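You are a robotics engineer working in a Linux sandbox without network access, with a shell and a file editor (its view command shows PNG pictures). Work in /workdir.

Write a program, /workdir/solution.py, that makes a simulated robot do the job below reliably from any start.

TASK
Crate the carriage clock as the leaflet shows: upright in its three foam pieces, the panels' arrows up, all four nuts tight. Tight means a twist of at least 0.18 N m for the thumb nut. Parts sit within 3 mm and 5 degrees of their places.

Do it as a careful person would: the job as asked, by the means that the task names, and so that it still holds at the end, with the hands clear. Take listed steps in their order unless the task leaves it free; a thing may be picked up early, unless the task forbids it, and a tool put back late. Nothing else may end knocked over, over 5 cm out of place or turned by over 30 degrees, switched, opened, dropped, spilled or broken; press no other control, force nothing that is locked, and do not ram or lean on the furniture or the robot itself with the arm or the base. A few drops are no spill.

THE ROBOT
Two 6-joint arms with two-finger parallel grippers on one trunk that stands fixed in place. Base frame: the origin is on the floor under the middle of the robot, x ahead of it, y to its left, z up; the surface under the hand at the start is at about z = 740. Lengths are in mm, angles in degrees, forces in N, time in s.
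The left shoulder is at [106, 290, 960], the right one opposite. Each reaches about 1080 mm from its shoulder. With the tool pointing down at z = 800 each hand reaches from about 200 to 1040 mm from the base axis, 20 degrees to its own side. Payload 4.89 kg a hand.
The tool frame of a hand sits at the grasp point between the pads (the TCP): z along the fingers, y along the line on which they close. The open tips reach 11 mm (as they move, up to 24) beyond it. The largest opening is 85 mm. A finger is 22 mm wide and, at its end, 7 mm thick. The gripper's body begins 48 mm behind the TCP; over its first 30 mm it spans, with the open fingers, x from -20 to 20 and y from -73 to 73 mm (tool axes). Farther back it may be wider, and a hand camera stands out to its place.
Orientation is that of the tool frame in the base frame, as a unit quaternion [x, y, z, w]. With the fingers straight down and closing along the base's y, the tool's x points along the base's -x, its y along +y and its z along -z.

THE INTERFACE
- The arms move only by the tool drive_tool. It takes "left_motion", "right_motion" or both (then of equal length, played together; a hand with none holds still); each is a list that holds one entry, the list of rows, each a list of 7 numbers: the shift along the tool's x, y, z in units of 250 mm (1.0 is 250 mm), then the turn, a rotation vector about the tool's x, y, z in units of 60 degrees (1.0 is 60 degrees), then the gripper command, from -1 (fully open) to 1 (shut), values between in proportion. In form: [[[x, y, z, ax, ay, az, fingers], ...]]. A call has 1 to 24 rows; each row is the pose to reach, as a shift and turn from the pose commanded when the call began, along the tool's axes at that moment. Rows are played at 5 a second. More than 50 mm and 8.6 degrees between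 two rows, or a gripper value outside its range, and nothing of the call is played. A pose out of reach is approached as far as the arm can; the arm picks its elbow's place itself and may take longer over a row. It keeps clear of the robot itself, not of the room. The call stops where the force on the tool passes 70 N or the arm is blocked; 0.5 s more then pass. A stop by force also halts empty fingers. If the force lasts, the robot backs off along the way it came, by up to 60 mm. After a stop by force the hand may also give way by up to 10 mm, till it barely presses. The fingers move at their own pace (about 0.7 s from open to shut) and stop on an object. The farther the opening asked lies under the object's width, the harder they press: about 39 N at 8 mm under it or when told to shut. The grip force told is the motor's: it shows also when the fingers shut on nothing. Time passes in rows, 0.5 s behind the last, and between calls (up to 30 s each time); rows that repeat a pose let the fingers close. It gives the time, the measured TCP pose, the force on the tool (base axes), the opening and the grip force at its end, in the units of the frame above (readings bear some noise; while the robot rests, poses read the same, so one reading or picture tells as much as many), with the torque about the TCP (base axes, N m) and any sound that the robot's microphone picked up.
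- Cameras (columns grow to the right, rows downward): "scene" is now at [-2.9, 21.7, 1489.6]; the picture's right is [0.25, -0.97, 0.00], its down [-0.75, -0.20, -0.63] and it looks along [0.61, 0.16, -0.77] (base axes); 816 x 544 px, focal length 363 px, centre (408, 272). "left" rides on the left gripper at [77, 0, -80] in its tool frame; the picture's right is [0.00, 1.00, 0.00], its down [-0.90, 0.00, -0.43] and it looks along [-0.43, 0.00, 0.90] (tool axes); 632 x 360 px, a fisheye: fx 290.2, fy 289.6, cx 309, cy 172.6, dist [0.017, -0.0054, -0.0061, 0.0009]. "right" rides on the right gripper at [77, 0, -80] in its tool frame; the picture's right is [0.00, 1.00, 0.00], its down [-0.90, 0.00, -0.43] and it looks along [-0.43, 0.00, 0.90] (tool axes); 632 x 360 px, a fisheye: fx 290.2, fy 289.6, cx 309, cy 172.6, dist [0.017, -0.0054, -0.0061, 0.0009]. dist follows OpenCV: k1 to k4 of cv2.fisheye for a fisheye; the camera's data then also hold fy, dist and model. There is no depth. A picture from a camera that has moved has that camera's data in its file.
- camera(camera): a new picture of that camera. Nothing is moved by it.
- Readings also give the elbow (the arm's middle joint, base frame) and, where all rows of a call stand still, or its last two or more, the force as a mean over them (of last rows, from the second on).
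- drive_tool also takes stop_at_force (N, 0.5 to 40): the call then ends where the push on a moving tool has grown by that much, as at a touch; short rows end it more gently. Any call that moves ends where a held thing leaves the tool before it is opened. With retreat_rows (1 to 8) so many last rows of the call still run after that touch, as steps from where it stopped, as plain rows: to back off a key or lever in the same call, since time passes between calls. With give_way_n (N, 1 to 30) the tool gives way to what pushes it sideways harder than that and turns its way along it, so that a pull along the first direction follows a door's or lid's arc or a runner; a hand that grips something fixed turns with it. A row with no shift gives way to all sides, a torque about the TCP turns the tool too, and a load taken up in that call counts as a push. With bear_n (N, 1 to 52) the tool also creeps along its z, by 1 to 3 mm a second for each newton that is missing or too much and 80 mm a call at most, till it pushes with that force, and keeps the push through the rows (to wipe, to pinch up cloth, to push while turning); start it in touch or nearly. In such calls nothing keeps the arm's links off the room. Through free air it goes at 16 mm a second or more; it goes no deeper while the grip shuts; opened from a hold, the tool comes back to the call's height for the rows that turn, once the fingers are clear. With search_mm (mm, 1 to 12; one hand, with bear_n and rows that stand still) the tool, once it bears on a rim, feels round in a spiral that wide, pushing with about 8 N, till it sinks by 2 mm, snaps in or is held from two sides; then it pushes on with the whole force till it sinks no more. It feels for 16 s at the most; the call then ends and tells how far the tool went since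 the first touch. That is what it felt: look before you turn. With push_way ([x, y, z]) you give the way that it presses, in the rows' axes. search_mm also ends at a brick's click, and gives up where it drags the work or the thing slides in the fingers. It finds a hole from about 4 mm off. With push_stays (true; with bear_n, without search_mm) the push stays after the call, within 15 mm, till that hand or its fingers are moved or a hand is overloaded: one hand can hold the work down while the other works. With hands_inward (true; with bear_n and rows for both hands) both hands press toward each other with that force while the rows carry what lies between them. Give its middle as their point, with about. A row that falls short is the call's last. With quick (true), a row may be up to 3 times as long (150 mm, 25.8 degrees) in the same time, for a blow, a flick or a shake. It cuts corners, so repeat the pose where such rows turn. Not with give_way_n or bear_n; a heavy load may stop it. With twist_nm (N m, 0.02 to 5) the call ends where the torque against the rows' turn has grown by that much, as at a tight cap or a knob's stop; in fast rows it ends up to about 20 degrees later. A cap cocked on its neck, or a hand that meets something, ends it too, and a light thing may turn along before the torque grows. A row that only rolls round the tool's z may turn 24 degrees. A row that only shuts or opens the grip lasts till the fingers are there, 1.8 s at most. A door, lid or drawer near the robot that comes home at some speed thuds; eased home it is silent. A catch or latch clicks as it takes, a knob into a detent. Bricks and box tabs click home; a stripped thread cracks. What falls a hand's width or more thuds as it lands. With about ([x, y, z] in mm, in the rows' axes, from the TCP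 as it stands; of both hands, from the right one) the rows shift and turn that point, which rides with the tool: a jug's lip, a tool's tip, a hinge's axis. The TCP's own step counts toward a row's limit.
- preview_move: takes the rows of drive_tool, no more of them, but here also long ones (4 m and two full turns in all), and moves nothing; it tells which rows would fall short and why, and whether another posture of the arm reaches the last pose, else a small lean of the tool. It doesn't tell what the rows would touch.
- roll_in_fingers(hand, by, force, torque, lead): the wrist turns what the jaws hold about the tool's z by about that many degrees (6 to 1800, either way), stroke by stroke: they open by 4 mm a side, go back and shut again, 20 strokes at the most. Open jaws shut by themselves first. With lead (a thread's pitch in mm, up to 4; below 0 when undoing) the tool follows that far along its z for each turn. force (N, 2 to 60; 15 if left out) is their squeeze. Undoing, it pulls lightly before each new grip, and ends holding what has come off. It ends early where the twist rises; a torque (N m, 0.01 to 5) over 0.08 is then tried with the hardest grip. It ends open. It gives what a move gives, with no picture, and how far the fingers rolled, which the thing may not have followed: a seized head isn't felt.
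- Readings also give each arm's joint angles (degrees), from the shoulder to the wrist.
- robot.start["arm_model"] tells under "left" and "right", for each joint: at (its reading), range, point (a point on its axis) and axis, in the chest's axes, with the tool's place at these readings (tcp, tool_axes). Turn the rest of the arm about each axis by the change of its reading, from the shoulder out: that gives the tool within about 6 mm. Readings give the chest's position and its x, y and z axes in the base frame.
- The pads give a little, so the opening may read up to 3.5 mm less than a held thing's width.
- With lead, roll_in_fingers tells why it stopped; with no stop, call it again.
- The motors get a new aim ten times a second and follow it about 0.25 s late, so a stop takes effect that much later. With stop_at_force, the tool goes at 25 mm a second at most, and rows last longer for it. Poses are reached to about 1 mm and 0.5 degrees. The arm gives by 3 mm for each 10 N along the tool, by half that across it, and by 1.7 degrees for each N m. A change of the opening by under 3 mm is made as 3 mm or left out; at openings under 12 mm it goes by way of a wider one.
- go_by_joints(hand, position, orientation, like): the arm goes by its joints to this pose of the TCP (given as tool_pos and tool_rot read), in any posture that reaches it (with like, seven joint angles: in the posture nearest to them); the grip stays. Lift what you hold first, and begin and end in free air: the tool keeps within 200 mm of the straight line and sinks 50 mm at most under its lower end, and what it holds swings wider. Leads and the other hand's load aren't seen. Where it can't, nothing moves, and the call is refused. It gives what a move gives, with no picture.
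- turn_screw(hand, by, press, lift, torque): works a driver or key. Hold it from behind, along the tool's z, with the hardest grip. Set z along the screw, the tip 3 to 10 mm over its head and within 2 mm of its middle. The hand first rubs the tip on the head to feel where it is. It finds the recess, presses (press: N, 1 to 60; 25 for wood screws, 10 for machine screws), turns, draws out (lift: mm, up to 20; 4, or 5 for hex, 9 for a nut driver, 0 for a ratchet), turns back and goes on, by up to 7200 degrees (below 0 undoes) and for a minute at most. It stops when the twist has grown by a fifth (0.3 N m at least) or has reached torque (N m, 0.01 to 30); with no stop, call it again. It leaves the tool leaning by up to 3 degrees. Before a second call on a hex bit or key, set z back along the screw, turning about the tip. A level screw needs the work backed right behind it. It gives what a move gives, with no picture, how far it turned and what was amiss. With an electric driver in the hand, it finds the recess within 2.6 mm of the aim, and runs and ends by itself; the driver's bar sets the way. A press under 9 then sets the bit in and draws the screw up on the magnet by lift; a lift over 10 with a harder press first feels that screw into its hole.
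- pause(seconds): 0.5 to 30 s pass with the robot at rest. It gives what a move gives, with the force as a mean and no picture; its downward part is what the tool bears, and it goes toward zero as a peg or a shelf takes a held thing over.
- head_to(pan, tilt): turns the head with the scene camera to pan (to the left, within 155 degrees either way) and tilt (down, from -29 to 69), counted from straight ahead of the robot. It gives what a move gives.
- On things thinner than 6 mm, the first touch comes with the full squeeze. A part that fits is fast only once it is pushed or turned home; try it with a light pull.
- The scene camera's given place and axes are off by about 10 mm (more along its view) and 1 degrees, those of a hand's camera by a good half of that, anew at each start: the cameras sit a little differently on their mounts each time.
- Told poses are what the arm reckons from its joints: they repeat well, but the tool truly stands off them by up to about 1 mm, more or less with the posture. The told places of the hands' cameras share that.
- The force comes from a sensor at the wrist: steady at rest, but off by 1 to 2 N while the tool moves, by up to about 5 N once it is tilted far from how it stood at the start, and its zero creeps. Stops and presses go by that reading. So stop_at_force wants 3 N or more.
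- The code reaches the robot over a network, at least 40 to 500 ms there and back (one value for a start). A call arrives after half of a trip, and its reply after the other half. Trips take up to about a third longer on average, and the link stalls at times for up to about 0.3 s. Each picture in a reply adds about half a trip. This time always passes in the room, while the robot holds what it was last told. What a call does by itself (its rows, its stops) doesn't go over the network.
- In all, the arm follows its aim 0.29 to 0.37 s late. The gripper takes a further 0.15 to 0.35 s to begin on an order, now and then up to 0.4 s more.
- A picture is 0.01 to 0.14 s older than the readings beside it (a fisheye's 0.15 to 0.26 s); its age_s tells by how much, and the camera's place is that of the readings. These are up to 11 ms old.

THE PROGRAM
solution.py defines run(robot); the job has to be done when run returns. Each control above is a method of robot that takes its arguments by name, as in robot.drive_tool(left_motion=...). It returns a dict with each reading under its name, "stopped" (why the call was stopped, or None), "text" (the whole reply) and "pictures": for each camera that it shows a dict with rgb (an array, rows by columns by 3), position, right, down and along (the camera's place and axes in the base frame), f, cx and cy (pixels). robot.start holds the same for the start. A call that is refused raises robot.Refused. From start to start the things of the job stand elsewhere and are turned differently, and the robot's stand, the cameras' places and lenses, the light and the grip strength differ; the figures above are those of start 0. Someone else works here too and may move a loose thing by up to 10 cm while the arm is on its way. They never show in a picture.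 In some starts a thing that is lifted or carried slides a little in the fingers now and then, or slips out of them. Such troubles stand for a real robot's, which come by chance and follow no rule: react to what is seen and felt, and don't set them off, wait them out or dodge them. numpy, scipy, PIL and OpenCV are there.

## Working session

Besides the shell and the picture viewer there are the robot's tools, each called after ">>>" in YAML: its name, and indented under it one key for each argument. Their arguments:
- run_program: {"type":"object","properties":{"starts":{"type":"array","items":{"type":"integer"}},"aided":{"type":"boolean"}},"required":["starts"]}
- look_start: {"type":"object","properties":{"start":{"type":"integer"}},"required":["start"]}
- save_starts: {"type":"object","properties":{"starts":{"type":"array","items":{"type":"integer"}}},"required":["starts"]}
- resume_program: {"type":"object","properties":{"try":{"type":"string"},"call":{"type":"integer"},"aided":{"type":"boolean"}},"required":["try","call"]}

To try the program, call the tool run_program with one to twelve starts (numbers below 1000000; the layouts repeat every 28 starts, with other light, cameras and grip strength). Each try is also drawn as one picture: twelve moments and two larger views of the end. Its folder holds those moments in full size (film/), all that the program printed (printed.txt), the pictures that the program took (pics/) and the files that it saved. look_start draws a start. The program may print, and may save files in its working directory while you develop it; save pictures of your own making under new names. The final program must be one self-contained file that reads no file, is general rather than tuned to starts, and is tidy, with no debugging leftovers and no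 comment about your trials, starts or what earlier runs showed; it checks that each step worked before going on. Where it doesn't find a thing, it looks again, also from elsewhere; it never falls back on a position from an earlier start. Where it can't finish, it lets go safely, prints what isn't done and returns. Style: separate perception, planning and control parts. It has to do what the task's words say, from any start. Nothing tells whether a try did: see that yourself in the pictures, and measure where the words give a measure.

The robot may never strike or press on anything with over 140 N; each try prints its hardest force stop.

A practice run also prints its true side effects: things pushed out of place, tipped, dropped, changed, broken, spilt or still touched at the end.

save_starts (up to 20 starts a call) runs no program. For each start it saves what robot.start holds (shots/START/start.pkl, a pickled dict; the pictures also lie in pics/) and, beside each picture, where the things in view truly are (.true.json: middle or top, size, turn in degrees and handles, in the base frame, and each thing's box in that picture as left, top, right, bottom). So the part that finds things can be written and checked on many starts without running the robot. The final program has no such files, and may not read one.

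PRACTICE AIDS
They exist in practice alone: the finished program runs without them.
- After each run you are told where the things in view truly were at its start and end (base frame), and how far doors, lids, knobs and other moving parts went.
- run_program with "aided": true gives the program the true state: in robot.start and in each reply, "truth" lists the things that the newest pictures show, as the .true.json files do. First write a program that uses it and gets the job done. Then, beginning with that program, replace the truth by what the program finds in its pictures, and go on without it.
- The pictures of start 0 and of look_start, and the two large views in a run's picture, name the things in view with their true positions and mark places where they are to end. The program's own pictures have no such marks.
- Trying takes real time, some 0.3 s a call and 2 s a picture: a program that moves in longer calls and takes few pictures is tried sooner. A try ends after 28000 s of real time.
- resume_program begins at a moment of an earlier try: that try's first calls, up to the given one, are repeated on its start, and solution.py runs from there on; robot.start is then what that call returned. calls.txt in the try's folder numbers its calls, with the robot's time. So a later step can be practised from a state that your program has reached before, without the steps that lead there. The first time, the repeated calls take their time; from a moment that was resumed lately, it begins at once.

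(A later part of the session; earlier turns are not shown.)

```bash
cd /workdir; W=170 dev/lg 026 135 "===== 3" | sed 's/ c\[[^]]*\]//' | head -330
```

```text
===== 3 post call 114 t 239.2 real 665
== plan post left slot [ 362 -155  795] tilt 0 lean 0 heading -4 open 48 48 cost 2.69
   #115 drive l  20 t 244.8 [363.8 -155.3 950.9] F[0.3 0.4 0.5] w 47.5 0.1   e[1.0 0.1 0.3] a0.4
  view 53 l
  track post [0.8] [ 0.31 -1.59 -1.09 -0.03  0.03  0.01]
   #117 drive l saf=4.0 2 t 247.9 [362.7 -154.4 896.9] F[0.1 -0.1 0.5] w 47.5 0.0   e[0.2 -0.5 0.4] a0.4
  view 54 l
  track post [0.84] [-0.05 -0.28  0.12 -0.   -0.01  0.04]
   #119 drive l saf=4.0 8 t 251.1 [362.4 -153.3 854.1] F[0.0 0.2 0.6] w 47.5 0.0   e[-0.2 0.3 -0.5] a0.5
  short [ 0.17  0.29  0.53 -0.33  0.    0.35]
   #120 drive l  2 t 252.8 [362.4 -153.3 854.3] F[0.3 0.3 0.5] w 29.9 42.7   e[0.0 0.0 0.2] a0.0
   #121 drive l saf=4.0 5 t 254.5 [362.5 -153.3 882.9] F[-0.3 0.0 0.4] w 0.0 32.3 r2 (left hand): the held thing left the tool  
  view 55 l
  load post [0.09 0.43 0.44 0.33 0.53 0.4  0.35 0.38 0.35] [-0.32 -1.79 22.94  0.26 -0.89 -1.04]
   #123 drive l  2 t 256.9 [362.5 -153.2 882.7] F[-0.2 -0.1 0.5] w 48.8 0.1   e[0.0 0.1 -0.2] a0.1
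SETBACK fetch the post left the fingers
PRINT post: the post left the fingers
   #124 drive l  7 t 259.1 [411.9 -152.8 1010.3] F[-0.6 -0.1 0.3] w 48.8 0.1   e[-0.6 0.4 0.3] a0.3
  view 56 l
   #126 drive l  14 t 262.9 [354.4 -104.0 999.9] F[0.2 -0.3 0.1] w 48.8 0.0   e[0.6 -0.0 -0.1] a0.2
  view 57 l
   #128 drive l  9 t 265.7 [293.1 -95.9 1020.5] F[-0.1 0.2 0.1] w 48.8 0.1   e[-0.5 -0.6 0.5] a0.2
  view 58 l
   #130 drive l  9 t 268.5 [323.1 -152.9 969.6] F[0.1 0.4 0.3] w 48.8 0.0   e[0.6 0.3 -0.4] a0.5
  view 59 l
   #132 drive l  9 t 271.2 [293.6 -211.0 1020.4] F[0.1 0.1 0.1] w 48.8 0.0   e[0.0 0.1 0.4] a0.3
  view 60 l
   #134 drive l  9 t 274.0 [353.5 -201.9 999.5] F[0.3 -0.4 0.5] w 48.8 0.1   e[-0.3 0.5 -0.5] a0.5
  view 61 l
FOUND lacking {} low []
===== 3 post call 135 t 274.0 real 747
== plan post left slot [ 364 -155  796] tilt 0 lean 0 heading -4 open 48 48 cost 2.73
   #136 drive l  15 t 283.5 [365.0 -155.1 950.8] F[0.2 0.0 0.6] w 48.8 0.0   e[0.2 -0.1 0.0] a0.5
  view 62 l
  track post [0.75] [-0.66 -0.08 -1.29 -0.03  0.01  0.43]
   #138 drive l saf=4.0 2 t 286.6 [365.1 -155.5 896.7] F[0.0 0.5 0.1] w 48.8 0.0   e[-0.3 -0.5 0.2] a0.1
  view 63 l
  track post [0.82] [-0.15 -0.03  0.01 -0.01 -0.01 -0.4 ]
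   #140 drive l saf=4.0 8 t 289.7 [366.0 -154.9 854.4] F[-0.1 -0.1 0.0] w 48.8 0.0   e[0.5 0.1 -0.1] a0.3
  short [-0.45  0.15  0.09  0.01 -0.12 -0.32]
   #141 drive l  2 t 291.5 [366.0 -155.0 854.6] F[0.1 0.3 0.2] w 29.9 42.9   e[0.0 -0.1 0.2] a0.0
   #142 drive l saf=4.0 5 t 297.2 [366.2 -155.1 979.7] F[0.2 0.1 -0.5] w 29.9 42.3   e[0.2 -0.1 0.1] a0.0
  view 64 l
  load post [0.84 0.83 0.82 0.78] [-0.32 -0.14 -0.    0.    0.   -0.  ]
   #144 drive l  18 t 301.9 [525.3 213.4 1048.6] F[0.3 -0.8 -0.5] w 29.9 42.6   e[1.4 -0.6 0.1] a0.4
   #145 drive l  5 t 303.7 [592.9 213.7 1048.5] F[-0.2 -0.3 -0.7] w 29.9 42.7   e[0.3 -0.3 -0.0] a0.4
  view 65 l
  load post [0.83 0.83 0.81 0.77] [ 0.05 -0.08 -0.    0.    0.   -0.  ]
  crate [0.81] 695 [ 1.9  0.3 -0.6 -0.  -0.1  0. ]
  off 1.28 [ -0.    -0.83 -11.61]
   #147 drive l saf=5 2 t 305.4 [593.0 212.8 1036.7] F[-0.1 -0.3 0.1] w 29.9 43.2   e[0.1 -0.1 -0.2] a0.4
  view 66 l
  load post [0.83 0.82 0.81 0.77] [-0.06 -0.02 -0.    0.    0.    0.  ]
  crate [0.81] 693 [ 0.06 -0.09 -0.65 -0.01 -0.06 -0.01]
  off 0.62 [-0.23 -0.07  0.18]
   #149 drive l saf=9 17 t 313.1 [593.4 212.3 914.5] F[-0.2 -0.4 -0.1] w 29.9 43.0   e[0.6 -0.4 -0.6] a0.4
   #150 drive l saf=9 16 t 317.6 [592.5 213.1 880.4] F[-0.6 -0.3 7.3] w 29.9 42.7   e[-0.3 0.4 3.0] a0.5
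  height 0.52
   #151 drive l  2 t 319.8 [592.5 213.0 880.4] F[0.4 -0.2 0.3] w 48.4 0.1   e[0.0 -0.1 0.0] a0.0
   #152 drive l  11 t 322.7 [592.3 212.7 937.8] F[-0.1 0.3 -0.1] w 48.4 0.1   e[-0.2 -0.3 -2.6] a0.0
  view 67 l
  crate [0.82] 838 [-0.05  0.22 -0.34  0.01 -0.04  0.29]
  track post [0.81] [-0.07 -0.05 -0.11 -0.12 -0.03  0.02]
  seated post 0.8 False [-0.57  0.22  0.   -0.   -0.   -0.91]
===== 4 post call 153 t 322.7 real 875
== plan post left slot [441 -42 803] tilt 0 lean 0 heading -98 open 48 48 cost 3.09
   #154 drive l  6 t 325.2 [524.5 212.8 945.8] F[0.0 -0.2 -0.2] w 48.4 0.0   e[0.2 0.1 -0.1] a0.0
   #155 drive l  17 t 329.3 [442.0 -43.1 959.1] F[0.1 0.3 0.0] w 48.4 0.0   e[0.6 -0.3 0.6] a0.4
  view 68 l
  track post [0.85] [-1.01 -0.62 -1.02 -0.    0.02 -0.01]
   #157 drive l saf=4.0 2 t 332.5 [440.5 -43.2 904.3] F[0.1 0.0 0.1] w 48.4 0.0   e[0.1 0.1 -0.2] a0.4
  view 69 l
  track post [0.87] [ 0.2   0.1  -0.14  0.01  0.02  0.26]
   #159 drive l saf=4.0 7 t 335.5 [440.9 -43.2 862.2] F[-0.1 0.4 -0.3] w 48.4 0.0   e[0.3 0.0 -0.2] a0.1
  short [ 0.04  0.28  0.16  0.14 -0.01  0.03]
   #160 drive l  2 t 337.1 [440.8 -43.1 862.4] F[-0.3 0.5 0.0] w 29.9 43.0   e[-0.1 0.1 0.2] a0.1
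   #161 drive l saf=4.0 4 t 342.5 [440.3 -42.9 979.9] F[-0.4 -0.1 -0.3] w 29.9 42.5   e[-0.5 0.2 0.3] a0.1
  view 70 l
  load post [0.86 0.88 0.86 0.82] [-0.28 -0.34 -0.01 -0.23  0.    0.21]
   #163 drive l  5 t 344.6 [440.4 -42.8 1041.5] F[0.2 0.0 -0.5] w 29.9 42.1   e[0.1 0.1 0.2] a0.1
   #164 drive l  17 t 348.7 [524.1 76.7 1047.9] F[-0.4 -0.2 0.0] w 29.9 42.8   e[-0.2 0.3 -0.4] a0.3
   #165 drive l  5 t 350.5 [592.4 76.2 1048.5] F[-0.3 0.1 -0.3] w 29.9 42.8   e[-0.2 -0.2 0.2] a0.2
  view 71 l
  load post [0.85 0.84 0.82 0.78] [ 0.01  0.03 -0.   -0.    0.    0.  ]
  crate [0.82] 706 [-0.45 -0.04 -0.49 -0.   -0.06 -0.05]
  off 0.82 [  0.13   0.59 -11.38]
   #167 drive l saf=5 2 t 352.1 [592.8 77.3 1036.9] F[0.2 0.0 0.1] w 29.9 42.7   e[0.3 0.5 -0.2] a0.2
  view 72 l
  load post [0.85 0.83 0.82 0.78] [ 0.  0. -0. -0.  0.  0.]
  crate [0.83] 691 [-0.18  0.11 -0.51  0.   -0.02 -0.08]
  off 0.87 [-0.26 -0.52  0.16]
   #169 drive l saf=9 17 t 359.8 [592.9 77.3 915.1] F[0.3 0.3 -0.1] w 29.9 42.9   e[0.4 0.5 -0.2] a0.3
   #170 drive l saf=9 16 t 364.4 [592.3 76.6 880.5] F[-1.0 0.3 4.8] w 29.9 43.2   e[-0.2 -0.2 2.9] a0.4
  height 0.44
   #171 drive l  2 t 366.5 [592.3 76.6 880.5] F[0.0 -0.2 0.1] w 48.0 0.0   e[0.0 0.0 0.0] a0.0
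   #172 drive l  11 t 369.5 [592.2 76.7 938.0] F[0.4 -0.2 0.0] w 48.0 0.0   e[-0.1 0.1 -2.5] a0.1
  view 73 l
  crate [0.8] 819 [-0.46 -0.35 -0.35 -0.03  0.06  0.18]
  track post [0.8] [ 0.3   1.14 -0.18  1.3  -0.44  0.38]
  seated post 0.77 False [-0.53  0.17  0.    0.   -0.01 -1.26]
===== 5 post call 173 t 369.5 real 994
== plan post left bench [540. 320. 795.] [393  77 756] tilt 90 lean -50 heading -86 open 48 48 cost 11.66
   #174 drive l  6 t 376.6 [524.0 76.1 947.2] F[0.0 -0.3 0.4] w 48.0 0.0   e[-0.0 -0.6 -0.0] a0.0
   #175 drive l  20 t 381.3 [399.9 -26.6 947.9] F[-1.7 0.0 -1.6] w 48.0 0.1   e[1.0 -0.4 0.7] a0.4
   #176 drive l saf=5 3 t 386.4 [398.5 -26.8 840.5] F[-2.0 0.0 -1.2] w 48.0 0.1   e[-0.4 -0.6 0.2] a0.2
  view 74 l
  track post [0.89] [ 0.84 -0.35  0.4  -0.29 -0.06 -0.3 ]
   #178 drive l saf=4.0 2 t 389.5 [397.5 8.0 798.7] F[-1.7 -0.5 -1.3] w 48.0 0.1   e[0.1 0.7 -0.0] a0.3
  view 75 l
  track post [0.9] [ 0.82  0.03 -0.41  0.01  0.42 -0.29]
   #180 drive l saf=4.0 9 t 392.8 [395.7 34.2 764.7] F[-1.6 -0.2 -1.2] w 48.0 0.1   e[-0.1 -0.2 -0.6] a0.3
  short [-0.47 -0.16  0.33  0.3  -0.02 -0.12]
   #181 drive l  2 t 394.5 [395.6 34.0 765.2] F[-2.8 -0.6 -0.4] w 29.9 43.1   e[-0.1 -0.2 0.5] a0.2
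   #182 drive l saf=4.0 7 t 402.6 [395.3 33.8 948.7] F[-1.8 0.3 -2.3] w 29.9 43.0   e[-0.3 -0.2 0.3] a0.2
  view 76 l
  load post [0.78 0.85 0.84 0.8 ] [ 0.14 -0.19 -0.26 -0.29 -0.09  0.36]
   #184 drive l  5 t 404.7 [395.3 33.1 1012.0] F[-2.5 0.0 -2.5] w 29.9 42.7   e[0.0 -0.7 -0.3] a0.2
   #185 drive l  13 t 408.1 [465.6 186.6 1012.7] F[-1.6 0.1 -0.5] w 29.9 42.9   e[0.6 0.4 0.4] a0.5
   #186 drive l  12 t 411.2 [524.4 315.1 1011.8] F[-2.0 -0.1 0.3] w 29.9 43.2   e[0.4 -0.2 -0.5] a0.2
   #187 drive l  5 t 412.9 [530.8 315.1 963.7] F[-1.2 -0.1 0.2] w 29.9 42.9   e[-0.7 -0.2 -0.1] a0.2
   #188 drive l saf=5 3 t 417.7 [531.3 315.3 864.0] F[-1.5 0.1 -0.2] w 29.9 43.0   e[-0.2 -0.0 0.2] a0.2
  view 77 l
  load post [0.91 0.9  0.89 0.85] [ 0.09  0.01  0.   -0.   -0.   -0.  ]
   #190 drive l saf=3 15 t 421.1 [532.3 315.1 839.6] F[-1.6 0.4 0.2] w 29.9 42.8 r12 (left hand): TOUCH  
  stands [ 0.71 -0.26  0.78]
   #191 drive l  2 t 422.6 [532.3 315.1 839.6] F[-1.2 0.1 0.6] w 48.0 0.0   e[0.0 0.0 0.0] a0.0
   #192 drive l  11 t 425.6 [532.5 315.1 899.3] F[-1.3 -0.1 -0.5] w 48.4 0.1   e[0.2 0.0 -0.3] a0.0
===== 5 post call 192 t 425.6 real 1137
== plan post left slot [540 320 795] tilt 0 lean 0 heading 30 open 48 48 cost 2.16
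   #193 drive l  20 t 430.4 [540.2 320.3 950.0] F[0.1 0.2 0.4] w 48.0 0.1   e[0.2 0.3 0.3] a0.4
  view 78 l
  track post [0.77] [  1.87  -1.08  -0.21   0.01  -0.   -89.73]
   #195 drive l  4 t 432.2 [540.1 320.3 955.3] F[-0.4 0.3 0.0] w 48.4 0.0   e[-0.1 -0.0 0.3] a0.1
SETBACK fetch the post lies otherwise than planned
PRINT post: the post lies otherwise than planned
===== 5 post call 195 t 432.2 real 1149
== plan post left slot [542 319 794] tilt 0 lean 0 heading 30 open 48 48 cost 0.51
   #196 drive l  1 t 433.2 [541.9 320.8 955.2] F[0.0 0.1 -0.4] w 48.4 0.0   e[-0.3 0.8 -0.1] a0.4
   #197 drive l saf=5 1 t 434.2 [542.0 320.6 949.8] F[-0.1 0.7 0.2] w 48.0 0.1   e[-0.2 0.6 0.3] a0.4
  view 79 l
  track post [0.87] [ 0.13 -0.18  0.08 -0.01 -0.   -0.41]
   #199 drive l saf=4.0 2 t 437.4 [542.2 319.8 896.9] F[-0.8 0.1 0.3] w 48.0 0.0   e[0.1 0.0 0.3] a0.2
  view 80 l
  track post [0.89] [ 0.01  0.1   0.09 -0.   -0.    0.09]
   #201 drive l saf=4.0 8 t 440.6 [541.8 319.9 854.5] F[-0.2 -0.2 0.6] w 48.0 0.1   e[-0.4 0.1 -0.2] a0.2
  short [ 0.28  0.24  0.16 -0.08 -0.15  0.05]
   #202 drive l  2 t 442.3 [541.8 319.9 854.4] F[-0.4 -0.1 0.7] w 29.9 42.3   e[0.0 0.0 -0.1] a0.0
   #203 drive l saf=4.0 5 t 448.0 [541.8 320.0 980.2] F[0.0 0.3 -0.5] w 29.9 42.5   e[0.0 0.1 0.6] a0.0
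  view 81 l
  load post [0.9  0.89 0.87 0.83] [-0.39 -0.15 -0.    0.   -0.   -0.  ]
   #205 drive l  12 t 451.5 [454.9 214.3 1048.7] F[-0.4 -0.2 -0.8] w 29.9 43.0   e[0.2 1.0 0.4] a0.4
  view 82 l
  load post [0.86 0.85 0.84 0.8 ] [-0.04 -0.04  0.    0.   -0.    0.  ]
  crate [0.76] 875 [ 0.96  0.47 -0.45  0.02 -0.03 -0.37]
  off 1.94 [  0.58  -1.25 -11.67]
   #207 drive l saf=5 2 t 453.2 [455.6 213.3 1036.8] F[-0.7 0.1 -0.1] w 29.9 42.8   e[0.1 0.2 -0.2] a0.3
  view 83 l
  load post [0.87 0.87 0.85 0.81] [-0.01  0.    0.    0.   -0.    0.  ]
  crate [0.75] 874 [ 0.16  0.01 -0.38  0.04 -0.04 -0.03]
  off 0.63 [-0.15 -0.34  0.26]
   #209 drive l saf=9 17 t 460.9 [456.2 213.3 915.4] F[-0.4 0.3 -0.2] w 29.9 43.1   e[0.7 0.3 0.1] a0.3
   #210 drive l saf=9 16 t 465.4 [455.7 212.9 880.6] F[-0.9 -0.9 7.9] w 29.9 42.6   e[0.2 -0.1 3.0] a0.1
  height 0.54
   #211 drive l  2 t 467.4 [455.6 212.9 880.6] F[0.0 -0.4 0.5] w 48.4 0.1   e[-0.1 0.0 0.0] a0.0
   #212 drive l  11 t 470.3 [454.9 212.7 936.8] F[-0.1 0.2 0.2] w 48.4 0.1   e[-0.7 -0.2 -3.8] a0.0
  view 84 l
  crate [0.79] 950 [-0.17 -0.18 -0.4   0.04 -0.04 -0.02]
  track post [0.82] [-0.06  0.09 -0.21  0.04  0.09  0.14]
  seated post 0.82 False [ 0.04 -0.46 -0.    0.    0.   -0.09]
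===== 6 post call 213 t 470.3 real 1253
== plan post right bench [ 560. -460.  795.] [ 540 -151  761] tilt 90 lean -60 heading 5 open 48 48 cost 14.42
   #214 drive l  16 t 475.9 [398.3 699.5 1080.5] F[-0.2 -0.3 0.0] w 48.4 0.1   e[-1.7 -0.5 0.5] a0.3
   #215 drive r  12 t 479.1 [444.6 -238.4 1020.3] F[-0.1 -0.5 -0.2] w 85.1 0.1   e[-0.7 0.2 0.1] a0.4
   #216 drive r  11 t 482.0 [482.6 144.3 971.9] F[0.2 -0.7 -0.2] w 85.1 0.0   e[-1.7 0.0 2.3] a0.4
  view 85 r
  crate [0.74] 1244 [ 0.44  1.4   0.51  0.06 -0.03  0.24]
   #218 drive r  17 t 486.4 [628.6 -198.4 904.2] F[1.4 1.3 -1.5] w 48.4 0.0   e[0.2 0.5 0.3] a0.2
   #219 drive r saf=5 2 t 489.3 [628.5 -198.4 851.5] F[1.3 1.3 -1.3] w 48.4 0.0   e[0.1 0.5 -0.1] a0.2
  view 86 r
  track post [0.88] [ 1.14 -1.48 -1.77  0.3  -0.66  0.89]
   #221 drive r saf=4.0 2 t 492.3 [604.0 -179.3 811.9] F[1.6 0.6 -1.6] w 48.4 0.1   e[0.5 -0.5 -0.2] a0.5
  view 87 r
  track post [0.88] [-0.41 -0.23 -0.03 -0.06 -0.07  0.72]
   #223 drive r saf=4.0 9 t 495.7 [582.9 -162.8 778.6] F[1.9 0.8 -1.1] w 48.4 0.0   e[-0.4 -0.3 -0.1] a0.3
  short [ 0.39 -0.34  0.16  0.3   0.1   0.02]
   #224 drive r  2 t 498.2 [582.9 -162.8 778.6] F[1.9 0.7 -0.8] w 30.4 42.3   e[0.0 0.0 0.0] a0.0
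   #225 drive r saf=4.0 5 t 503.9 [582.6 -162.8 903.2] F[1.6 1.4 -1.9] w 29.9 42.2   e[-0.3 0.0 0.2] a0.0
  view 88 r
  load post [0.65 0.81 0.79 0.76] [-0.07 -0.37  0.16 -0.03  0.04  0.68]
   #227 drive r  6 t 506.2 [526.2 -163.1 972.5] F[1.8 1.3 -2.0] w 29.9 42.6   e[0.5 -0.3 -0.0] a0.0
   #228 drive r  18 t 510.6 [525.6 -469.5 972.1] F[-1.3 -1.8 -1.8] w 29.9 41.5   e[-0.1 -0.3 -0.4] a0.4
   #229 drive r  4 t 512.1 [542.9 -468.4 960.9] F[-1.9 -2.0 -2.0] w 29.9 42.4   e[-0.4 0.8 -0.1] a0.4
   #230 drive r saf=5 3 t 516.9 [543.3 -468.5 861.0] F[-1.6 -2.0 -1.5] w 29.9 42.1   e[0.0 0.7 0.0] a0.3
  view 89 r
  load post [0.79 0.79 0.77 0.73] [-0.18 -0.21  0.42  0.09 -0.04  0.12]
   #232 drive r saf=3 15 t 520.4 [542.5 -470.0 836.7] F[-1.6 -2.0 -1.0] w 29.9 42.3 r13 (right hand): TOUCH  
  stands [-0.28 -0.73  0.68]
   #233 drive r  2 t 522.0 [542.4 -470.0 836.7] F[-1.4 -1.9 -1.3] w 48.0 0.0   e[-0.1 0.0 0.0] a0.0
   #234 drive r  11 t 524.9 [542.7 -469.8 896.7] F[-1.7 -1.9 -1.6] w 48.0 0.0   e[0.3 0.2 0.0] a0.7
===== 6 post call 234 t 524.9 real 1378
== plan post right slot [ 560 -460  795] tilt 0 lean 0 heading 30 open 48 48 cost 3.05
   #235 drive r  20 t 529.9 [560.3 -459.8 949.3] F[-0.4 0.0 -0.6] w 48.0 0.0   e[0.3 0.2 -0.4] a0.2
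  view 90 r
  track post [0.79] [-0.37  0.34 -0.03  0.01 -0.    1.57]
   #237 drive r saf=4.0 2 t 533.0 [559.8 -461.0 897.3] F[0.0 -0.1 -0.3] w 48.0 0.0   e[-0.1 -0.5 0.6] a0.2
  view 91 r
  track post [0.8] [-0.02 -0.03  0.17  0.    0.02  0.22]
   #239 drive r saf=4.0 8 t 536.1 [559.9 -460.2 854.7] F[-0.1 -0.1 -0.1] w 48.0 0.0   e[-0.0 0.3 -0.1] a0.2
  short [-0.12  0.24  0.14  0.1   0.02 -0.11]
   #240 drive r  2 t 537.8 [559.8 -460.2 854.8] F[0.1 -0.1 0.3] w 29.9 43.4   e[-0.1 0.0 0.1] a0.1
   #241 drive r saf=4.0 5 t 543.6 [559.3 -460.4 979.0] F[0.4 -0.1 -0.9] w 29.9 42.8   e[-0.5 -0.2 -0.6] a0.1
  view 92 r
  load post [0.8  0.82 0.8  0.76] [-0.44 -0.26 -0.11  0.2  -0.01  0.05]
   #243 drive r  6 t 545.9 [526.3 -460.9 1042.9] F[-0.1 0.0 -0.9] w 29.9 42.9   e[0.6 -0.5 0.8] a0.0
   #244 drive r  20 t 550.6 [457.1 76.0 1050.1] F[0.4 0.2 -0.9] w 29.9 43.0   e[-0.4 0.3 1.2] a0.3
  view 93 r
  load post [0.81 0.8  0.79 0.75] [-0.17  0.05 -0.    0.    0.    0.  ]
  crate [0.76] 649 [-1.49 -0.89  0.73 -0.03  0.08  0.17]
  off 1.11 [ -0.11   0.9  -11.98]
   #246 drive r saf=5 2 t 552.3 [457.1 77.1 1038.7] F[-0.3 0.0 -0.4] w 29.9 43.1   e[0.1 0.2 0.6] a0.2
  view 94 r
  load post [0.82 0.82 0.8  0.76] [-0.02  0.01 -0.    0.    0.    0.  ]
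  crate [0.77] 646 [ 0.15 -0.16  0.88 -0.    0.01 -0.13]
  off 0.73 [-0.5  -0.01 -0.38]
   #248 drive r saf=9 17 t 560.0 [457.7 76.4 917.5] F[0.0 0.2 -0.4] w 29.9 42.5   e[1.1 -0.7 1.0] a0.2
   #249 drive r saf=9 16 t 564.5 [456.4 77.5 881.2] F[-0.3 -1.3 6.1] w 29.9 42.9   e[-0.2 0.4 2.4] a0.4
  height -0.12
   #250 drive r  2 t 566.4 [456.2 77.5 881.2] F[0.0 -0.1 -0.3] w 48.0 0.0   e[-0.2 0.0 0.0] a0.2
   #251 drive r  11 t 569.4 [455.8 77.2 938.2] F[0.3 0.1 -0.4] w 48.0 0.0   e[-0.4 -0.3 -3.0] a0.1
  view 95 r
  crate [0.75] 696 [ 0.14 -0.07  0.86  0.03  0.02 -0.13]
  track post [0.79] [ 0.29  0.68  0.24  0.59 -0.36  0.46]
  seated post 0.77 False [ 0.32  0.32  0.    0.   -0.   -0.24]
===== 7 panel call 252 t 569.4 real 1500
== plan panel right slot [ 474 -259  801] tilt 0 lean 0 heading 88 open 22 22 cost 8.13
   #253 drive r  1 t 572.6 [456.0 77.1 947.6] F[0.5 -0.2 -0.4] w 22.0 0.1   e[0.2 -0.1 0.4] a0.0
   #254 drive r  14 t 576.1 [466.7 -104.4 952.2] F[0.2 0.0 -0.5] w 22.0 0.1   e[0.6 -0.2 0.2] a0.2
   #255 drive r  13 t 579.5 [474.6 -259.7 956.8] F[0.5 0.4 -0.6] w 22.0 0.0   e[-0.3 0.2 0.6] a0.1
  view 96 r
  track panel [0.81] [-0.91 -0.17 -0.1   0.51  0.16 -0.43]
   #257 drive r saf=4.0 2 t 582.6 [475.4 -260.4 903.5] F[-0.2 0.0 -0.2] w 22.0 0.0   e[-0.8 -0.1 0.4] a0.3
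  view 97 r
  track panel [0.8] [ 0.09  0.22 -0.12  0.05  0.19 -0.05]
   #259 drive r saf=4.0 8 t 585.7 [476.0 -259.6 860.5] F[0.3 0.3 0.1] w 22.0 0.1   e[0.5 0.3 -0.5] a0.6
  short [-0.28 -0.48  0.45  0.44  0.31  0.13]
   #260 drive r  2 t 587.4 [476.0 -259.6 860.6] F[0.3 -0.1 0.0] w 5.9 40.7   e[0.0 0.0 0.1] a0.0
   #261 drive r saf=4.0 5 t 593.1 [474.3 -260.6 979.7] F[0.2 0.1 -1.3] w 5.9 41.7   e[-0.0 -0.5 0.6] a0.4
  view 98 r
  load panel [0.59 0.57 0.57 0.57] [-0.07 -0.05 -0.    0.    0.   -0.  ]
   #263 drive r  18 t 597.7 [523.5 145.3 1049.6] F[0.5 0.0 -0.6] w 5.9 41.3   e[-1.1 0.2 0.6] a0.3
   #264 drive r  5 t 599.4 [593.1 145.2 1049.8] F[-0.1 0.3 -1.0] w 5.9 41.3   e[0.6 0.1 0.8] a0.3
  view 99 r
  load panel [0.63 0.58 0.58 0.6 ] [-0.02 -0.02 -0.    0.    0.   -0.  ]
  crate [0.77] 896 [ 1.44  0.57  1.03 -0.01 -0.07 -0.47]
  off 2.38 [  0.03  -1.85 -47.74]
   #266 drive r saf=5 3 t 602.5 [592.6 143.4 1002.0] F[0.3 0.0 -0.7] w 5.9 41.0   e[-0.5 0.1 -0.1] a0.4
  view 100 r
  load panel [0.39 0.63 0.64 0.67] [ 0.04  0.03  5.64 -0.02 -0.06 -0.01]
  crate [0.76] 930 [ 0.04 -0.05  1.2  -0.01 -0.11  0.19]
  off 1.1 [0.5  0.31 5.89]
   #268 drive r saf=5 4 t 604.5 [593.7 143.0 1007.1] F[0.1 0.2 -0.7] w 5.9 41.9   e[0.6 -0.7 -0.8] a0.2
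  view 101 r
  load panel [0.6 0.6 0.6 0.6] [ 0.01  0.    0.04 -0.   -0.07 -0.03]
  crate [0.74] 844 [ 0.4  -0.18  0.8  -0.01 -0.07  0.13]
  off 1.03 [-0.78  0.39  0.43]
   #270 drive r saf=4.0 5 t 606.5 [593.0 132.9 1005.2] F[-0.1 0.5 -0.7] w 5.9 42.0   e[0.1 0.2 -0.8] a0.5
   #271 drive r saf=3.5 18 t 610.9 [593.2 132.0 996.1] F[0.1 0.2 -0.3] w 5.9 41.0   e[0.3 -0.7 -0.9] a0.5
  peck -0.88
   #272 drive r saf=7 3 t 612.2 [593.0 135.0 994.8] F[-0.2 1.5 -1.2] w 5.9 41.5   e[0.1 0.1 -0.5] a0.2
   #273 drive r saf=3.5 15 t 615.9 [593.2 134.9 988.4] F[0.0 2.8 0.2] w 5.9 41.6   e[0.3 -0.0 0.1] a0.3
  peck 0.08
   #274 drive r saf=6 7 t 618.1 [593.1 143.1 984.0] F[0.3 1.0 0.0] w 5.9 40.8   e[0.2 -0.4 -0.5] a0.4
   #275 drive r saf=6 20 t 625.3 [594.0 143.1 887.0] F[0.0 0.1 0.1] w 5.9 41.0 r20 (right hand): TOUCH  
  height 0.47
   #276 drive r  2 t 626.9 [594.0 143.1 886.9] F[0.2 -0.1 -0.4] w 22.0 0.1   e[0.0 0.0 -0.1] a0.0
   #277 drive r  11 t 629.8 [593.6 142.9 946.6] F[0.1 -0.1 -0.8] w 22.0 0.0   e[-0.4 -0.2 -0.3] a0.0
  view 102 r
  crate [0.74] 1337 [-1.1   0.22  0.69  0.03 -0.   -0.12]
  track panel [0.8] [-0.62 -0.04 -0.62 -0.05  0.42  0.05]
  seated panel 0.79 False [ 0.72  0.72 -0.   -0.    0.    0.13]
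===== 8 panel call 278 t 629.8 real 1659
== plan panel right slot [ 434 -257  801] tilt 0 lean 0 heading 88 open 22 22 cost 8.2
   #279 drive r  18 t 635.4 [434.4 -258.7 958.8] F[0.0 0.5 -0.3] w 22.0 0.1   e[0.6 -0.5 2.3] a0.4
  view 103 r
  track panel [0.79] [-1.29 -0.14 -0.18  0.58 -0.02 -0.22]
   #281 drive r saf=4.0 2 t 638.6 [435.5 -258.9 903.4] F[0.3 0.1 -0.3] w 22.0 0.0   e[-0.2 0.6 0.1] a0.1
  view 104 r
  track panel [0.74] [ 0.21  0.11 -0.22  0.11  0.06  0.09]
   #283 drive r saf=4.0 8 t 641.7 [436.4 -258.7 861.5] F[0.1 0.2 -0.2] w 22.0 0.0   e[0.7 0.4 0.4] a0.3
  short [-0.41 -0.73 -0.45 -0.31 -0.    0.12]
   #284 drive r  2 t 643.5 [436.5 -258.7 861.5] F[0.2 0.3 -0.2] w 5.9 41.0   e[0.1 0.0 0.0] a0.0
   #285 drive r saf=4.0 4 t 649.0 [434.6 -258.9 980.0] F[0.4 0.3 -0.8] w 5.9 41.7   e[-1.1 -0.4 0.0] a0.2
  view 105 r
  load panel [0.64 0.64 0.63 0.64] [-0.43 -0.11 -0.39  0.03  0.03 -0.09]
   #287 drive r  20 t 654.1 [525.8 212.6 1048.1] F[0.2 -0.2 -1.1] w 5.9 41.6   e[0.6 0.3 -1.2] a0.3
  view 106 r
  load panel [0.58 0.55 0.55 0.54] [ 0.09  0.06 -0.   -0.    0.    0.  ]
  crate [0.75] 1106 [ 1.09 -0.75  0.82 -0.1  -0.07  0.02]
  off 1.83 [ -0.76  -1.24 -45.79]
   #289 drive r saf=5 3 t 657.2 [525.2 211.1 1002.6] F[0.2 0.4 -0.8] w 5.9 41.5   e[0.2 -0.3 0.3] a0.4
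  view 107 r
  load panel [0.56 0.53 0.53 0.54] [-0.26 -0.    0.   -0.    0.    0.  ]
  crate [0.72] 1139 [-0.61  0.93  0.32 -0.05 -0.01 -0.07]
  off 1.27 [ 0.48  0.7  -0.72]
   #291 drive r saf=4.0 5 t 659.3 [515.5 211.4 1000.4] F[0.0 -0.2 -0.5] w 5.9 40.5   e[0.0 -0.5 0.1] a0.4
   #292 drive r saf=3.5 20 t 664.0 [515.2 211.6 990.6] F[0.3 0.1 -0.7] w 5.9 41.4   e[-0.3 -0.3 -0.7] a0.4
  peck -0.71
   #293 drive r saf=7 3 t 665.4 [517.4 211.4 989.4] F[-0.1 0.4 -0.5] w 5.9 40.7   e[-0.1 -0.5 -0.2] a0.3
   #294 drive r saf=3.5 16 t 669.4 [517.5 211.4 982.0] F[0.3 0.0 -0.7] w 5.9 41.0   e[-0.0 -0.5 -0.6] a0.3
  peck -0.64
   #295 drive r saf=6 7 t 671.5 [525.1 211.7 978.3] F[0.1 0.3 -0.8] w 5.9 41.3   e[-0.6 -0.1 -0.6] a0.3
   #296 drive r saf=6 20 t 678.7 [524.9 211.6 881.8] F[-0.1 0.7 0.5] w 5.9 41.0 r20 (right hand): TOUCH  
  height 0.92
   #297 drive r  2 t 680.3 [524.9 211.6 881.8] F[0.4 0.1 -0.2] w 22.0 0.0   e[0.0 0.0 0.0] a0.1
   #298 drive r  11 t 683.2 [525.5 211.6 941.6] F[0.6 0.2 -0.5] w 22.0 0.1   e[0.6 0.0 -0.2] a0.0
  view 108 r
  crate [0.74] 1198 [-0.81 -0.86  1.33 -0.16 -0.05 -0.03]
  track panel [0.81] [ 0.76  0.09 -1.05  0.09 -0.29  0.03]
  seated panel 0.78 False [-0.08 -1.49 -0.    0.    0.   -0.19]
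===== 9 panel call 299 t 683.2 real 1810
== plan panel right slot [ 554 -266  800] tilt 10 lean 0 heading 89 open 22 22 cost 6.09
   #300 drive r  19 t 688.6 [525.5 -268.7 952.5] F[0.9 0.4 -0.6] w 22.0 0.0   e[1.0 -0.3 -0.8] a0.3
   #301 drive r  5 t 690.3 [580.4 -267.7 953.8] F[0.3 0.2 -0.6] w 22.0 0.1   e[-0.6 0.7 0.5] a0.3
  view 109 r
  track panel [0.61 0.6 0.63] [  4.3    2.41   6.53   1.31 -12.83  -1.25]
   #303 drive r  4 t 692.2 [581.3 -268.6 958.7] F[0.4 0.7 -0.2] w 22.0 0.0   e[0.1 -0.8 -0.0] a0.0
SETBACK fetch the panel lies otherwise than planned
PRINT panel: the panel lies otherwise than planned
===== 9 panel call 303 t 692.2 real 1827
== plan panel right slot [ 514 -261  802] tilt 1 lean 0 heading 88 open 22 22 cost 6.19
```

```bash
cd /workdir; W=170 dev/lg 026 135 "===== 9 panel call 303" | sed 's/ c\[[^]]*\]//' | head -220
```

```text
===== 9 panel call 303 t 692.2 real 1827
== plan panel right slot [ 514 -261  802] tilt 1 lean 0 heading 88 open 22 22 cost 6.19
   #304 drive r  10 t 695.4 [516.7 -264.2 957.2] F[0.5 0.5 -0.2] w 22.0 0.1   e[-0.1 -0.6 -0.1] a0.3
  view 110 r
  track panel [0.86] [-0.07  0.01 -0.31  0.14  0.29  0.09]
   #306 drive r saf=4.0 2 t 698.4 [516.8 -261.9 904.0] F[0.5 0.1 -0.1] w 22.0 0.1   e[0.5 0.4 -0.0] a0.1
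  view 111 r
  track panel [0.86] [-0.18  0.27 -0.49  0.23  0.31 -0.08]
   #308 drive r saf=4.0 9 t 701.7 [515.6 -262.2 862.1] F[0.0 0.4 -0.1] w 22.0 0.1   e[-0.0 -0.6 0.5] a0.4
  short [ 0.64  0.02 -0.54  0.25 -0.24 -0.13]
   #309 drive r  2 t 703.5 [515.7 -262.2 862.1] F[0.7 0.2 0.0] w 5.9 41.3   e[0.1 0.0 0.0] a0.2
   #310 drive r saf=4.0 6 t 709.3 [513.4 -261.6 979.6] F[0.1 0.0 -1.0] w 5.9 40.7   e[0.5 0.4 -0.5] a0.3
  view 112 r
  load panel [0.65 0.65 0.64 0.65] [-0.27 -0.07 -0.    0.    0.   -0.  ]
   #312 drive r  20 t 714.3 [524.7 76.7 1050.7] F[0.0 0.3 -0.7] w 5.9 41.3   e[1.2 -0.0 0.3] a0.5
  view 113 r
  load panel [0.6  0.59 0.59 0.59] [-0.21 -0.05 -0.    0.    0.   -0.  ]
  crate [0.74] 1018 [ 0.3  -0.99  0.52 -0.15  0.01 -0.23]
  off 3.11 [ -2.69  -0.32 -48.14]
   #314 drive r saf=5 4 t 717.6 [521.7 76.3 1003.1] F[0.3 0.5 -0.4] w 5.9 41.6   e[-0.3 -0.1 0.5] a0.4
  view 114 r
  load panel [0.49 0.53 0.56 0.56] [ 0.09  0.05  4.15 -0.02  0.09 -0.02]
  crate [0.76] 1152 [-0.22  0.83  0.73 -0.06 -0.    0.08]
  off 1.37 [1.1  0.26 3.83]
   #316 drive r saf=4.0 4 t 719.5 [512.4 76.6 1004.7] F[0.3 0.0 -1.0] w 5.9 41.9   e[0.2 -0.1 -0.5] a0.3
   #317 drive r saf=3.5 18 t 723.8 [512.7 76.5 995.4] F[-0.1 0.1 -0.6] w 5.9 41.0   e[0.5 -0.2 -0.8] a0.3
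  peck -0.84
   #318 drive r saf=7 3 t 725.1 [515.0 77.1 995.1] F[0.3 0.0 -1.1] w 5.9 41.4   e[0.6 0.5 0.5] a0.3
   #319 drive r saf=3.5 18 t 729.5 [515.0 76.7 987.3] F[-0.3 0.4 -0.9] w 5.9 41.1   e[0.6 0.1 -0.3] a0.2
  peck -0.32
   #320 drive r saf=6 7 t 731.6 [523.0 76.0 983.2] F[-0.2 0.4 -0.9] w 5.9 41.3   e[0.1 -0.6 -0.7] a0.1
   #321 drive r saf=6 20 t 738.9 [523.6 76.4 886.4] F[-0.3 0.2 0.5] w 5.9 41.4 r20 (right hand): TOUCH  
  height 0.47
   #322 drive r  2 t 740.4 [523.6 76.4 886.4] F[-0.3 0.3 0.1] w 22.0 0.1   e[0.0 0.0 0.0] a0.0
   #323 drive r  11 t 743.4 [523.3 76.3 946.5] F[-0.2 0.4 -0.3] w 22.0 0.0   e[-0.3 -0.1 0.1] a0.1
  view 115 r
  crate [0.79] 1278 [ 0.38  0.31  0.85 -0.13 -0.11  0.03]
  track panel [0.89] [ 0.36  0.03 -0.39  0.03 -0.11  0.  ]
  seated panel 0.89 False [ 0.2  -0.3  -0.    0.    0.   -0.04]
===== 10 panel call 324 t 743.4 real 1970
== plan panel right slot [ 556 -258  805] tilt 15 lean 0 heading 89 open 22 22 cost 9.18
   #325 drive r  18 t 748.7 [523.4 -226.2 955.2] F[0.8 0.2 -0.4] w 22.0 0.1   e[-1.2 -0.1 -0.1] a0.3
   #326 drive r  5 t 750.4 [580.5 -226.2 955.2] F[0.3 0.5 0.2] w 22.0 0.0   e[0.4 -0.1 -0.1] a0.3
  view 116 r
  track panel [0.47 0.62 0.74] [  7.93   4.11 -23.95   2.45  -4.37  -0.15]
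   #328 drive r  4 t 752.4 [581.4 -224.9 959.9] F[0.8 0.5 -0.3] w 22.0 0.0   e[0.2 0.3 -0.1] a0.0
SETBACK fetch the panel lies otherwise than planned
PRINT panel: the panel lies otherwise than planned
===== 10 panel call 328 t 752.4 real 1987
== plan panel right slot [ 554 -267  782] tilt 18 lean 0 heading 89 open 22 22 cost 9.63
   #329 drive r  4 t 754.7 [572.0 -223.5 960.7] F[0.4 0.3 -0.5] w 22.0 0.0   e[0.4 -0.2 0.8] a0.4
   #330 drive r saf=5 1 t 756.6 [571.2 -222.8 930.6] F[0.5 0.0 -0.1] w 22.0 0.1   e[-0.4 0.5 0.2] a0.4
  view 117 r
  track panel [0.74] [-0.67  0.23  0.37 -0.37  0.91 -1.24]
   #332 drive r saf=4.0 2 t 759.7 [567.3 -240.3 880.8] F[0.1 -0.1 -0.1] w 22.0 0.1   e[0.2 -0.3 0.1] a0.4
  view 118 r
  track panel [0.67 0.62 0.56] [-0.14  0.11  1.73 -0.01  1.09 -0.31]
   #334 drive r saf=4.0 8 t 763.1 [562.3 -253.0 842.4] F[0.8 0.2 0.0] w 22.0 0.0   e[-0.3 -0.2 -0.3] a0.5
  short [ 0.11  0.22  0.35  0.04  0.46 -0.08]
   #335 drive r  2 t 764.7 [562.3 -253.0 842.6] F[0.8 0.2 0.1] w 5.9 41.4   e[0.0 0.0 0.2] a0.2
   #336 drive r saf=4.0 5 t 771.3 [562.8 -253.6 989.9] F[0.4 0.2 -1.0] w 5.9 40.7   e[0.5 -0.6 0.0] a0.1
  view 119 r
  load panel [0.12 0.28 0.2  0.25] [ 0.01 -0.47 -6.36  0.1   0.   -0.24]
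   #338 drive r  18 t 776.0 [456.5 145.1 1043.4] F[0.6 0.4 -0.4] w 5.9 41.2   e[0.1 0.3 0.6] a0.2
  view 120 r
  load panel [0.3  0.27 0.29 0.3 ] [-0.03  0.01  0.   -0.   -0.    0.  ]
  crate [0.75] 1205 [ 0.76  1.42  0.23  0.06 -0.1   0.21]
  off 1.95 [  0.93  -1.39 -48.45]
   #340 drive r saf=5 3 t 779.4 [457.6 143.2 995.1] F[0.4 0.8 -0.4] w 5.9 41.4   e[0.2 -0.5 0.1] a0.2
  view 121 r
  load panel [0.37 0.35 0.32 0.33] [-0.15 -0.05 -0.   -0.   -0.    0.  ]
  crate [0.73] 1038 [-0.02 -0.04  0.98  0.08 -0.03  0.07]
  off 0.57 [-0.3   0.13  0.58]
   #342 drive r saf=4.0 4 t 781.4 [457.1 133.6 994.5] F[0.0 0.3 -0.5] w 5.9 41.2   e[-0.0 -0.2 0.4] a0.2
   #343 drive r saf=3.5 20 t 786.1 [457.1 133.6 985.1] F[0.4 -0.1 -0.9] w 5.9 41.8   e[-0.0 -0.2 -0.0] a0.2
  peck -0.03
   #344 drive r saf=7 3 t 787.5 [456.7 135.8 983.3] F[0.1 0.3 -0.4] w 5.9 41.2   e[-0.4 0.2 -0.1] a0.2
   #345 drive r saf=3.5 16 t 791.4 [457.0 136.0 976.7] F[0.3 0.3 -1.0] w 5.9 41.5   e[-0.1 0.4 0.3] a0.2
  peck 0.25
   #346 drive r saf=6 6 t 793.4 [456.6 143.6 972.3] F[0.4 0.2 -0.6] w 5.9 41.2   e[-0.6 0.3 -0.4] a0.4
   #347 drive r saf=6 20 t 795.7 [456.8 143.9 960.3] F[0.2 -0.2 0.6] w 5.9 41.2 r7 (right hand): TOUCH  
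  height 85.62
   #348 drive r saf=6 15 t 797.0 [458.0 143.7 960.1] F[0.1 0.3 -0.2] w 5.9 41.0 r2 (right hand): TOUCH  
  height 85.42
  view 122 r
  load panel [0.37 0.39 0.32 0.34] [-0.05 -0.11 -0.98 -0.01 -0.    0.29]
   #350 drive r saf=6 8 t 799.5 [455.3 142.4 960.0] F[-0.1 0.5 0.3] w 5.9 41.3 r8 (right hand): TOUCH  
   #351 drive r saf=6 4 t 800.9 [455.3 142.5 959.8] F[-0.2 -0.2 0.9] w 5.9 41.9 r4 (right hand): TOUCH  
  peck 5.7
   #352 drive r saf=6 8 t 803.0 [456.6 142.1 959.6] F[0.1 0.1 1.3] w 5.9 41.0 r7 (right hand): TOUCH  
  peck 5.5
   #353 drive r saf=6 8 t 805.2 [456.2 143.8 960.0] F[0.1 -0.1 0.0] w 5.9 40.7 r7 (right hand): TOUCH  
  peck 5.9
   #354 drive r saf=6 9 t 807.3 [458.8 142.8 961.5] F[-0.1 0.1 0.3] w 5.9 41.2 r7 (right hand): TOUCH  
   #355 drive r saf=6 5 t 808.7 [458.2 142.6 961.5] F[0.6 0.2 0.6] w 5.9 41.7 r4 (right hand): TOUCH  
  peck 7.4
   #356 drive r saf=6 8 t 810.6 [458.7 144.2 960.4] F[0.3 -0.6 -0.4] w 5.9 41.5 r6 (right hand): TOUCH  
  peck 6.3
   #357 drive r saf=6 8 t 812.8 [458.3 143.5 959.8] F[-0.3 -0.1 0.2] w 5.9 40.7 r8 (right hand): TOUCH  
  peck 5.7
   #358 drive r saf=6 9 t 815.4 [455.4 142.2 959.8] F[0.5 0.1 0.5] w 5.9 41.0 r9 (right hand): TOUCH  
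  peck 5.7
   #359 drive r saf=6 9 t 817.6 [454.9 144.3 960.3] F[0.5 -0.5 -0.7] w 5.9 41.1 r8 (right hand): TOUCH  
  peck 6.2
   #360 drive r saf=6 9 t 820.1 [456.6 142.1 959.5] F[-0.3 3.2 0.1] w 5.9 41.9 r9 (right hand): TOUCH  
  peck 5.4
   #361 drive r saf=6 9 t 822.3 [457.3 144.5 960.8] F[0.1 0.3 -0.2] w 5.9 41.2 r8 (right hand): TOUCH  
   #362 drive r saf=6 5 t 823.6 [457.1 144.5 960.7] F[-0.4 -0.3 0.2] w 5.9 41.6 r4 (right hand): TOUCH  
  peck 6.6
   #363 drive r saf=6 9 t 825.8 [460.0 142.4 961.2] F[-0.5 0.1 0.0] w 5.9 40.8 r7 (right hand): TOUCH  
   #364 drive r saf=6 5 t 827.2 [459.8 142.2 961.1] F[0.1 -0.1 0.1] w 5.9 40.8 r4 (right hand): TOUCH  
  peck 7.0
   #365 drive r saf=6 8 t 829.0 [460.1 144.0 961.9] F[0.0 -0.1 0.0] w 5.9 41.2 r6 (right hand): TOUCH  
   #366 drive r saf=6 6 t 830.3 [460.0 144.2 961.9] F[0.1 -0.5 -0.4] w 5.9 40.8 r4 (right hand): TOUCH  
  peck 7.8
   #367 drive r saf=9 4 t 834.3 [460.2 144.4 1041.5] F[0.3 0.2 -1.3] w 5.9 41.1   e[0.2 0.2 -0.2] a0.7
   #368 drive r  2 t 835.4 [457.6 143.0 1041.9] F[0.3 0.4 -0.7] w 5.9 41.3   e[0.4 -0.3 0.2] a0.6
  view 123 r
  load panel [0.34 0.43 0.35 0.33] [ 1.35 -0.26  0.17 -0.03  0.04  0.6 ]
  crate [0.74] 1055 [-0.28 -0.25  0.71  0.01 -0.04 -0.08]
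  off 2.95 [ -0.77   2.03 -47.23]
   #370 drive r saf=5 3 t 838.5 [457.2 145.1 995.0] F[0.4 0.1 -0.7] w 5.9 41.2   e[0.4 0.1 0.3] a0.3
  view 124 r
  load panel [0.42 0.51 0.43 0.39] [ 0.54 -0.23 -0.41 -0.02  0.01  0.54]
  crate [0.74] 1012 [ 0.06 -0.63  0.92 -0.01 -0.03  0.04]
  off 1.95 [-1.22  0.33 -0.52]
   #372 drive r saf=4.0 4 t 840.5 [455.7 135.7 993.3] F[0.0 0.5 -0.4] w 5.9 41.2   e[-0.3 -0.3 0.2] a0.4
   #373 drive r saf=3.5 20 t 845.2 [455.6 136.2 984.3] F[-0.3 0.2 -0.5] w 5.9 41.0   e[-0.4 0.2 0.2] a0.6
  peck 0.18
   #374 drive r saf=7 3 t 846.5 [455.8 137.1 982.4] F[-0.1 0.0 -0.8] w 5.9 40.8   e[-0.2 -0.7 0.0] a0.5
   #375 drive r saf=3.5 17 t 850.7 [455.9 137.2 975.5] F[0.0 0.4 -0.8] w 5.9 41.4   e[-0.1 -0.6 0.1] a0.6
  peck 0.13
   #376 drive r saf=6 6 t 852.7 [455.5 144.5 970.8] F[-0.2 -0.3 -0.4] w 5.9 41.6   e[-0.5 -0.9 -0.7] a0.7
   #377 drive r saf=6 20 t 855.0 [455.8 144.5 960.3] F[0.1 -1.0 0.1] w 5.9 41.1 r7 (right hand): TOUCH  
  height 86.82
   #378 drive r saf=6 16 t 856.4 [456.0 145.0 960.0] F[0.6 -0.4 -0.3] w 5.9 41.0 r3 (right hand): TOUCH  
  height 86.52
  view 125 r
  load panel [0.59 0.55 0.46 0.35] [-0.01 -0.04 -0.   -0.   -0.    0.  ]
   #380 drive r saf=6 8 t 858.7 [453.9 145.9 961.8] F[0.1 0.2 -0.3] w 5.9 41.6 r7 (right hand): TOUCH  
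   #381 drive r saf=6 6 t 860.0 [454.1 146.0 961.9] F[0.0 0.3 0.1] w 5.9 41.1 r3 (right hand): TOUCH  
  peck 7.9
   #382 drive r saf=6 8 t 862.1 [456.0 144.4 960.0] F[-0.3 0.2 1.0] w 5.9 41.6 r8 (right hand): TOUCH  
  peck 6.0
   #383 drive r saf=6 8 t 864.1 [455.1 146.0 960.6] F[0.2 -0.4 0.5] w 5.9 41.5 r7 (right hand): TOUCH  
  peck 6.6
   #384 drive r saf=6 9 t 866.5 [456.8 144.7 959.4] F[0.0 0.5 1.1] w 5.9 41.2 r9 (right hand): TOUCH  
  peck 5.4
   #385 drive r saf=6 8 t 868.5 [456.6 145.5 960.1] F[0.3 -2.4 0.8] w 5.9 41.2 r7 (right hand): TOUCH  
  peck 6.1
   #386 drive r saf=6 8 t 870.5 [457.1 145.5 959.8] F[0.3 -1.1 -0.2] w 5.9 41.7 r7 (right hand): TOUCH  
  peck 5.8
   #387 drive r saf=6 9 t 872.7 [453.9 145.7 961.2] F[-0.1 0.5 0.7] w 5.9 41.4 r8 (right hand): TOUCH  
   #388 drive r saf=6 5 t 874.3 [453.9 145.4 961.0] F[-0.2 1.2 0.8] w 5.9 41.4 r5 (right hand): TOUCH  
  peck 7.0
   #389 drive r saf=6 8 t 876.3 [453.7 146.1 961.6] F[0.5 -0.2 0.3] w 5.9 41.3 r7 (right hand): TOUCH  
   #390 drive r saf=6 6 t 877.7 [453.5 146.3 961.7] F[-0.2 0.1 0.0] w 5.9 41.3 r4 (right hand): TOUCH  
  peck 7.7
   #391 drive r saf=6 9 t 880.1 [455.5 144.0 959.4] F[0.1 3.3 0.1] w 5.9 41.2 r9 (right hand): TOUCH  
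  peck 5.4
   #392 drive r saf=6 9 t 882.3 [456.3 145.9 960.1] F[0.3 -1.0 -0.2] w 5.9 41.2 r8 (right hand): TOUCH  
  peck 6.1
   #393 drive r saf=6 9 t 884.7 [458.2 145.2 959.8] F[-0.4 0.6 0.8] w 5.9 41.3 r8 (right hand): TOUCH  
  peck 5.8
   #394 drive r saf=6 8 t 886.5 [458.6 145.6 961.6] F[-0.1 -0.4 0.4] w 5.9 41.1 r6 (right hand): TOUCH  
   #395 drive r saf=6 6 t 887.9 [458.5 145.7 961.7] F[0.0 -0.5 0.2] w 5.9 41.1 r4 (right hand): TOUCH  
  peck 7.7
   #396 drive r saf=9 4 t 891.8 [458.4 146.5 1041.8] F[0.0 0.2 -1.1] w 5.9 41.5   e[-0.1 0.8 0.3] a0.2
SETBACK insert the panel did not go in
PRINT panel: the panel did not go in
   #397 drive r  18 t 896.3 [559.0 -253.6 982.5] F[0.3 -0.2 -0.5] w 5.9 40.7   e[-1.3 -0.3 0.2] a0.2
   #398 drive r  5 t 898.0 [560.0 -253.6 894.9] F[0.5 -0.2 -0.3] w 5.9 41.0   e[-0.3 -0.3 -0.1] a0.2
   #399 drive r saf=4.0 13 t 900.4 [560.8 -253.2 862.3] F[0.4 0.9 1.1] w 5.9 41.2 r3 (right hand): TOUCH  
   #400 drive r  2 t 902.2 [560.9 -253.3 862.4] F[0.5 0.3 -0.2] w 14.1 0.0   e[0.1 -0.1 0.1] a0.6
   #401 drive r  11 t 905.3 [561.3 -253.1 922.6] F[0.3 0.1 -0.1] w 14.1 0.1   e[0.4 0.2 0.2] a0.5
   #402 drive r  5 t 907.1 [524.9 -253.5 949.8] F[0.6 0.3 -0.7] w 14.1 0.1   e[-0.2 -0.4 0.3] a0.0
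   #403 drive r  18 t 911.5 [524.1 143.7 1011.0] F[0.1 -0.1 -0.4] w 14.1 0.0   e[-1.0 0.1 1.0] a0.5
  view 126 r
   #405 drive r  14 t 915.6 [516.7 192.2 1000.4] F[0.8 0.1 -0.3] w 14.1 0.1   e[0.3 -0.6 0.4] a0.2
  view 127 r
   #407 drive r  9 t 919.4 [456.2 202.4 1020.6] F[0.4 0.2 -0.4] w 14.1 0.1   e[0.0 1.0 0.6] a0.4
  view 128 r
   #409 drive r  9 t 922.8 [485.8 143.3 969.2] F[0.2 0.5 -0.4] w 14.1 0.0   e[0.7 -0.3 -0.8] a0.5
  view 129 r
   #411 drive r  9 t 925.6 [455.8 85.4 1020.7] F[0.0 0.4 -0.5] w 14.1 0.0   e[-0.4 -0.3 0.7] a0.5
  view 130 r
   #413 drive r  9 t 928.6 [516.0 94.7 999.5] F[0.1 0.2 -0.5] w 14.1 0.0   e[-0.4 0.4 -0.5] a0.4
  view 131 r
  crate [0.7] 6899 [-1.5  -1.07  0.8  -0.09 -0.14 -0.8 ]
FOUND lacking {'panel': 1} low []
===== 10 panel call 414 t 928.6 real 5875
```

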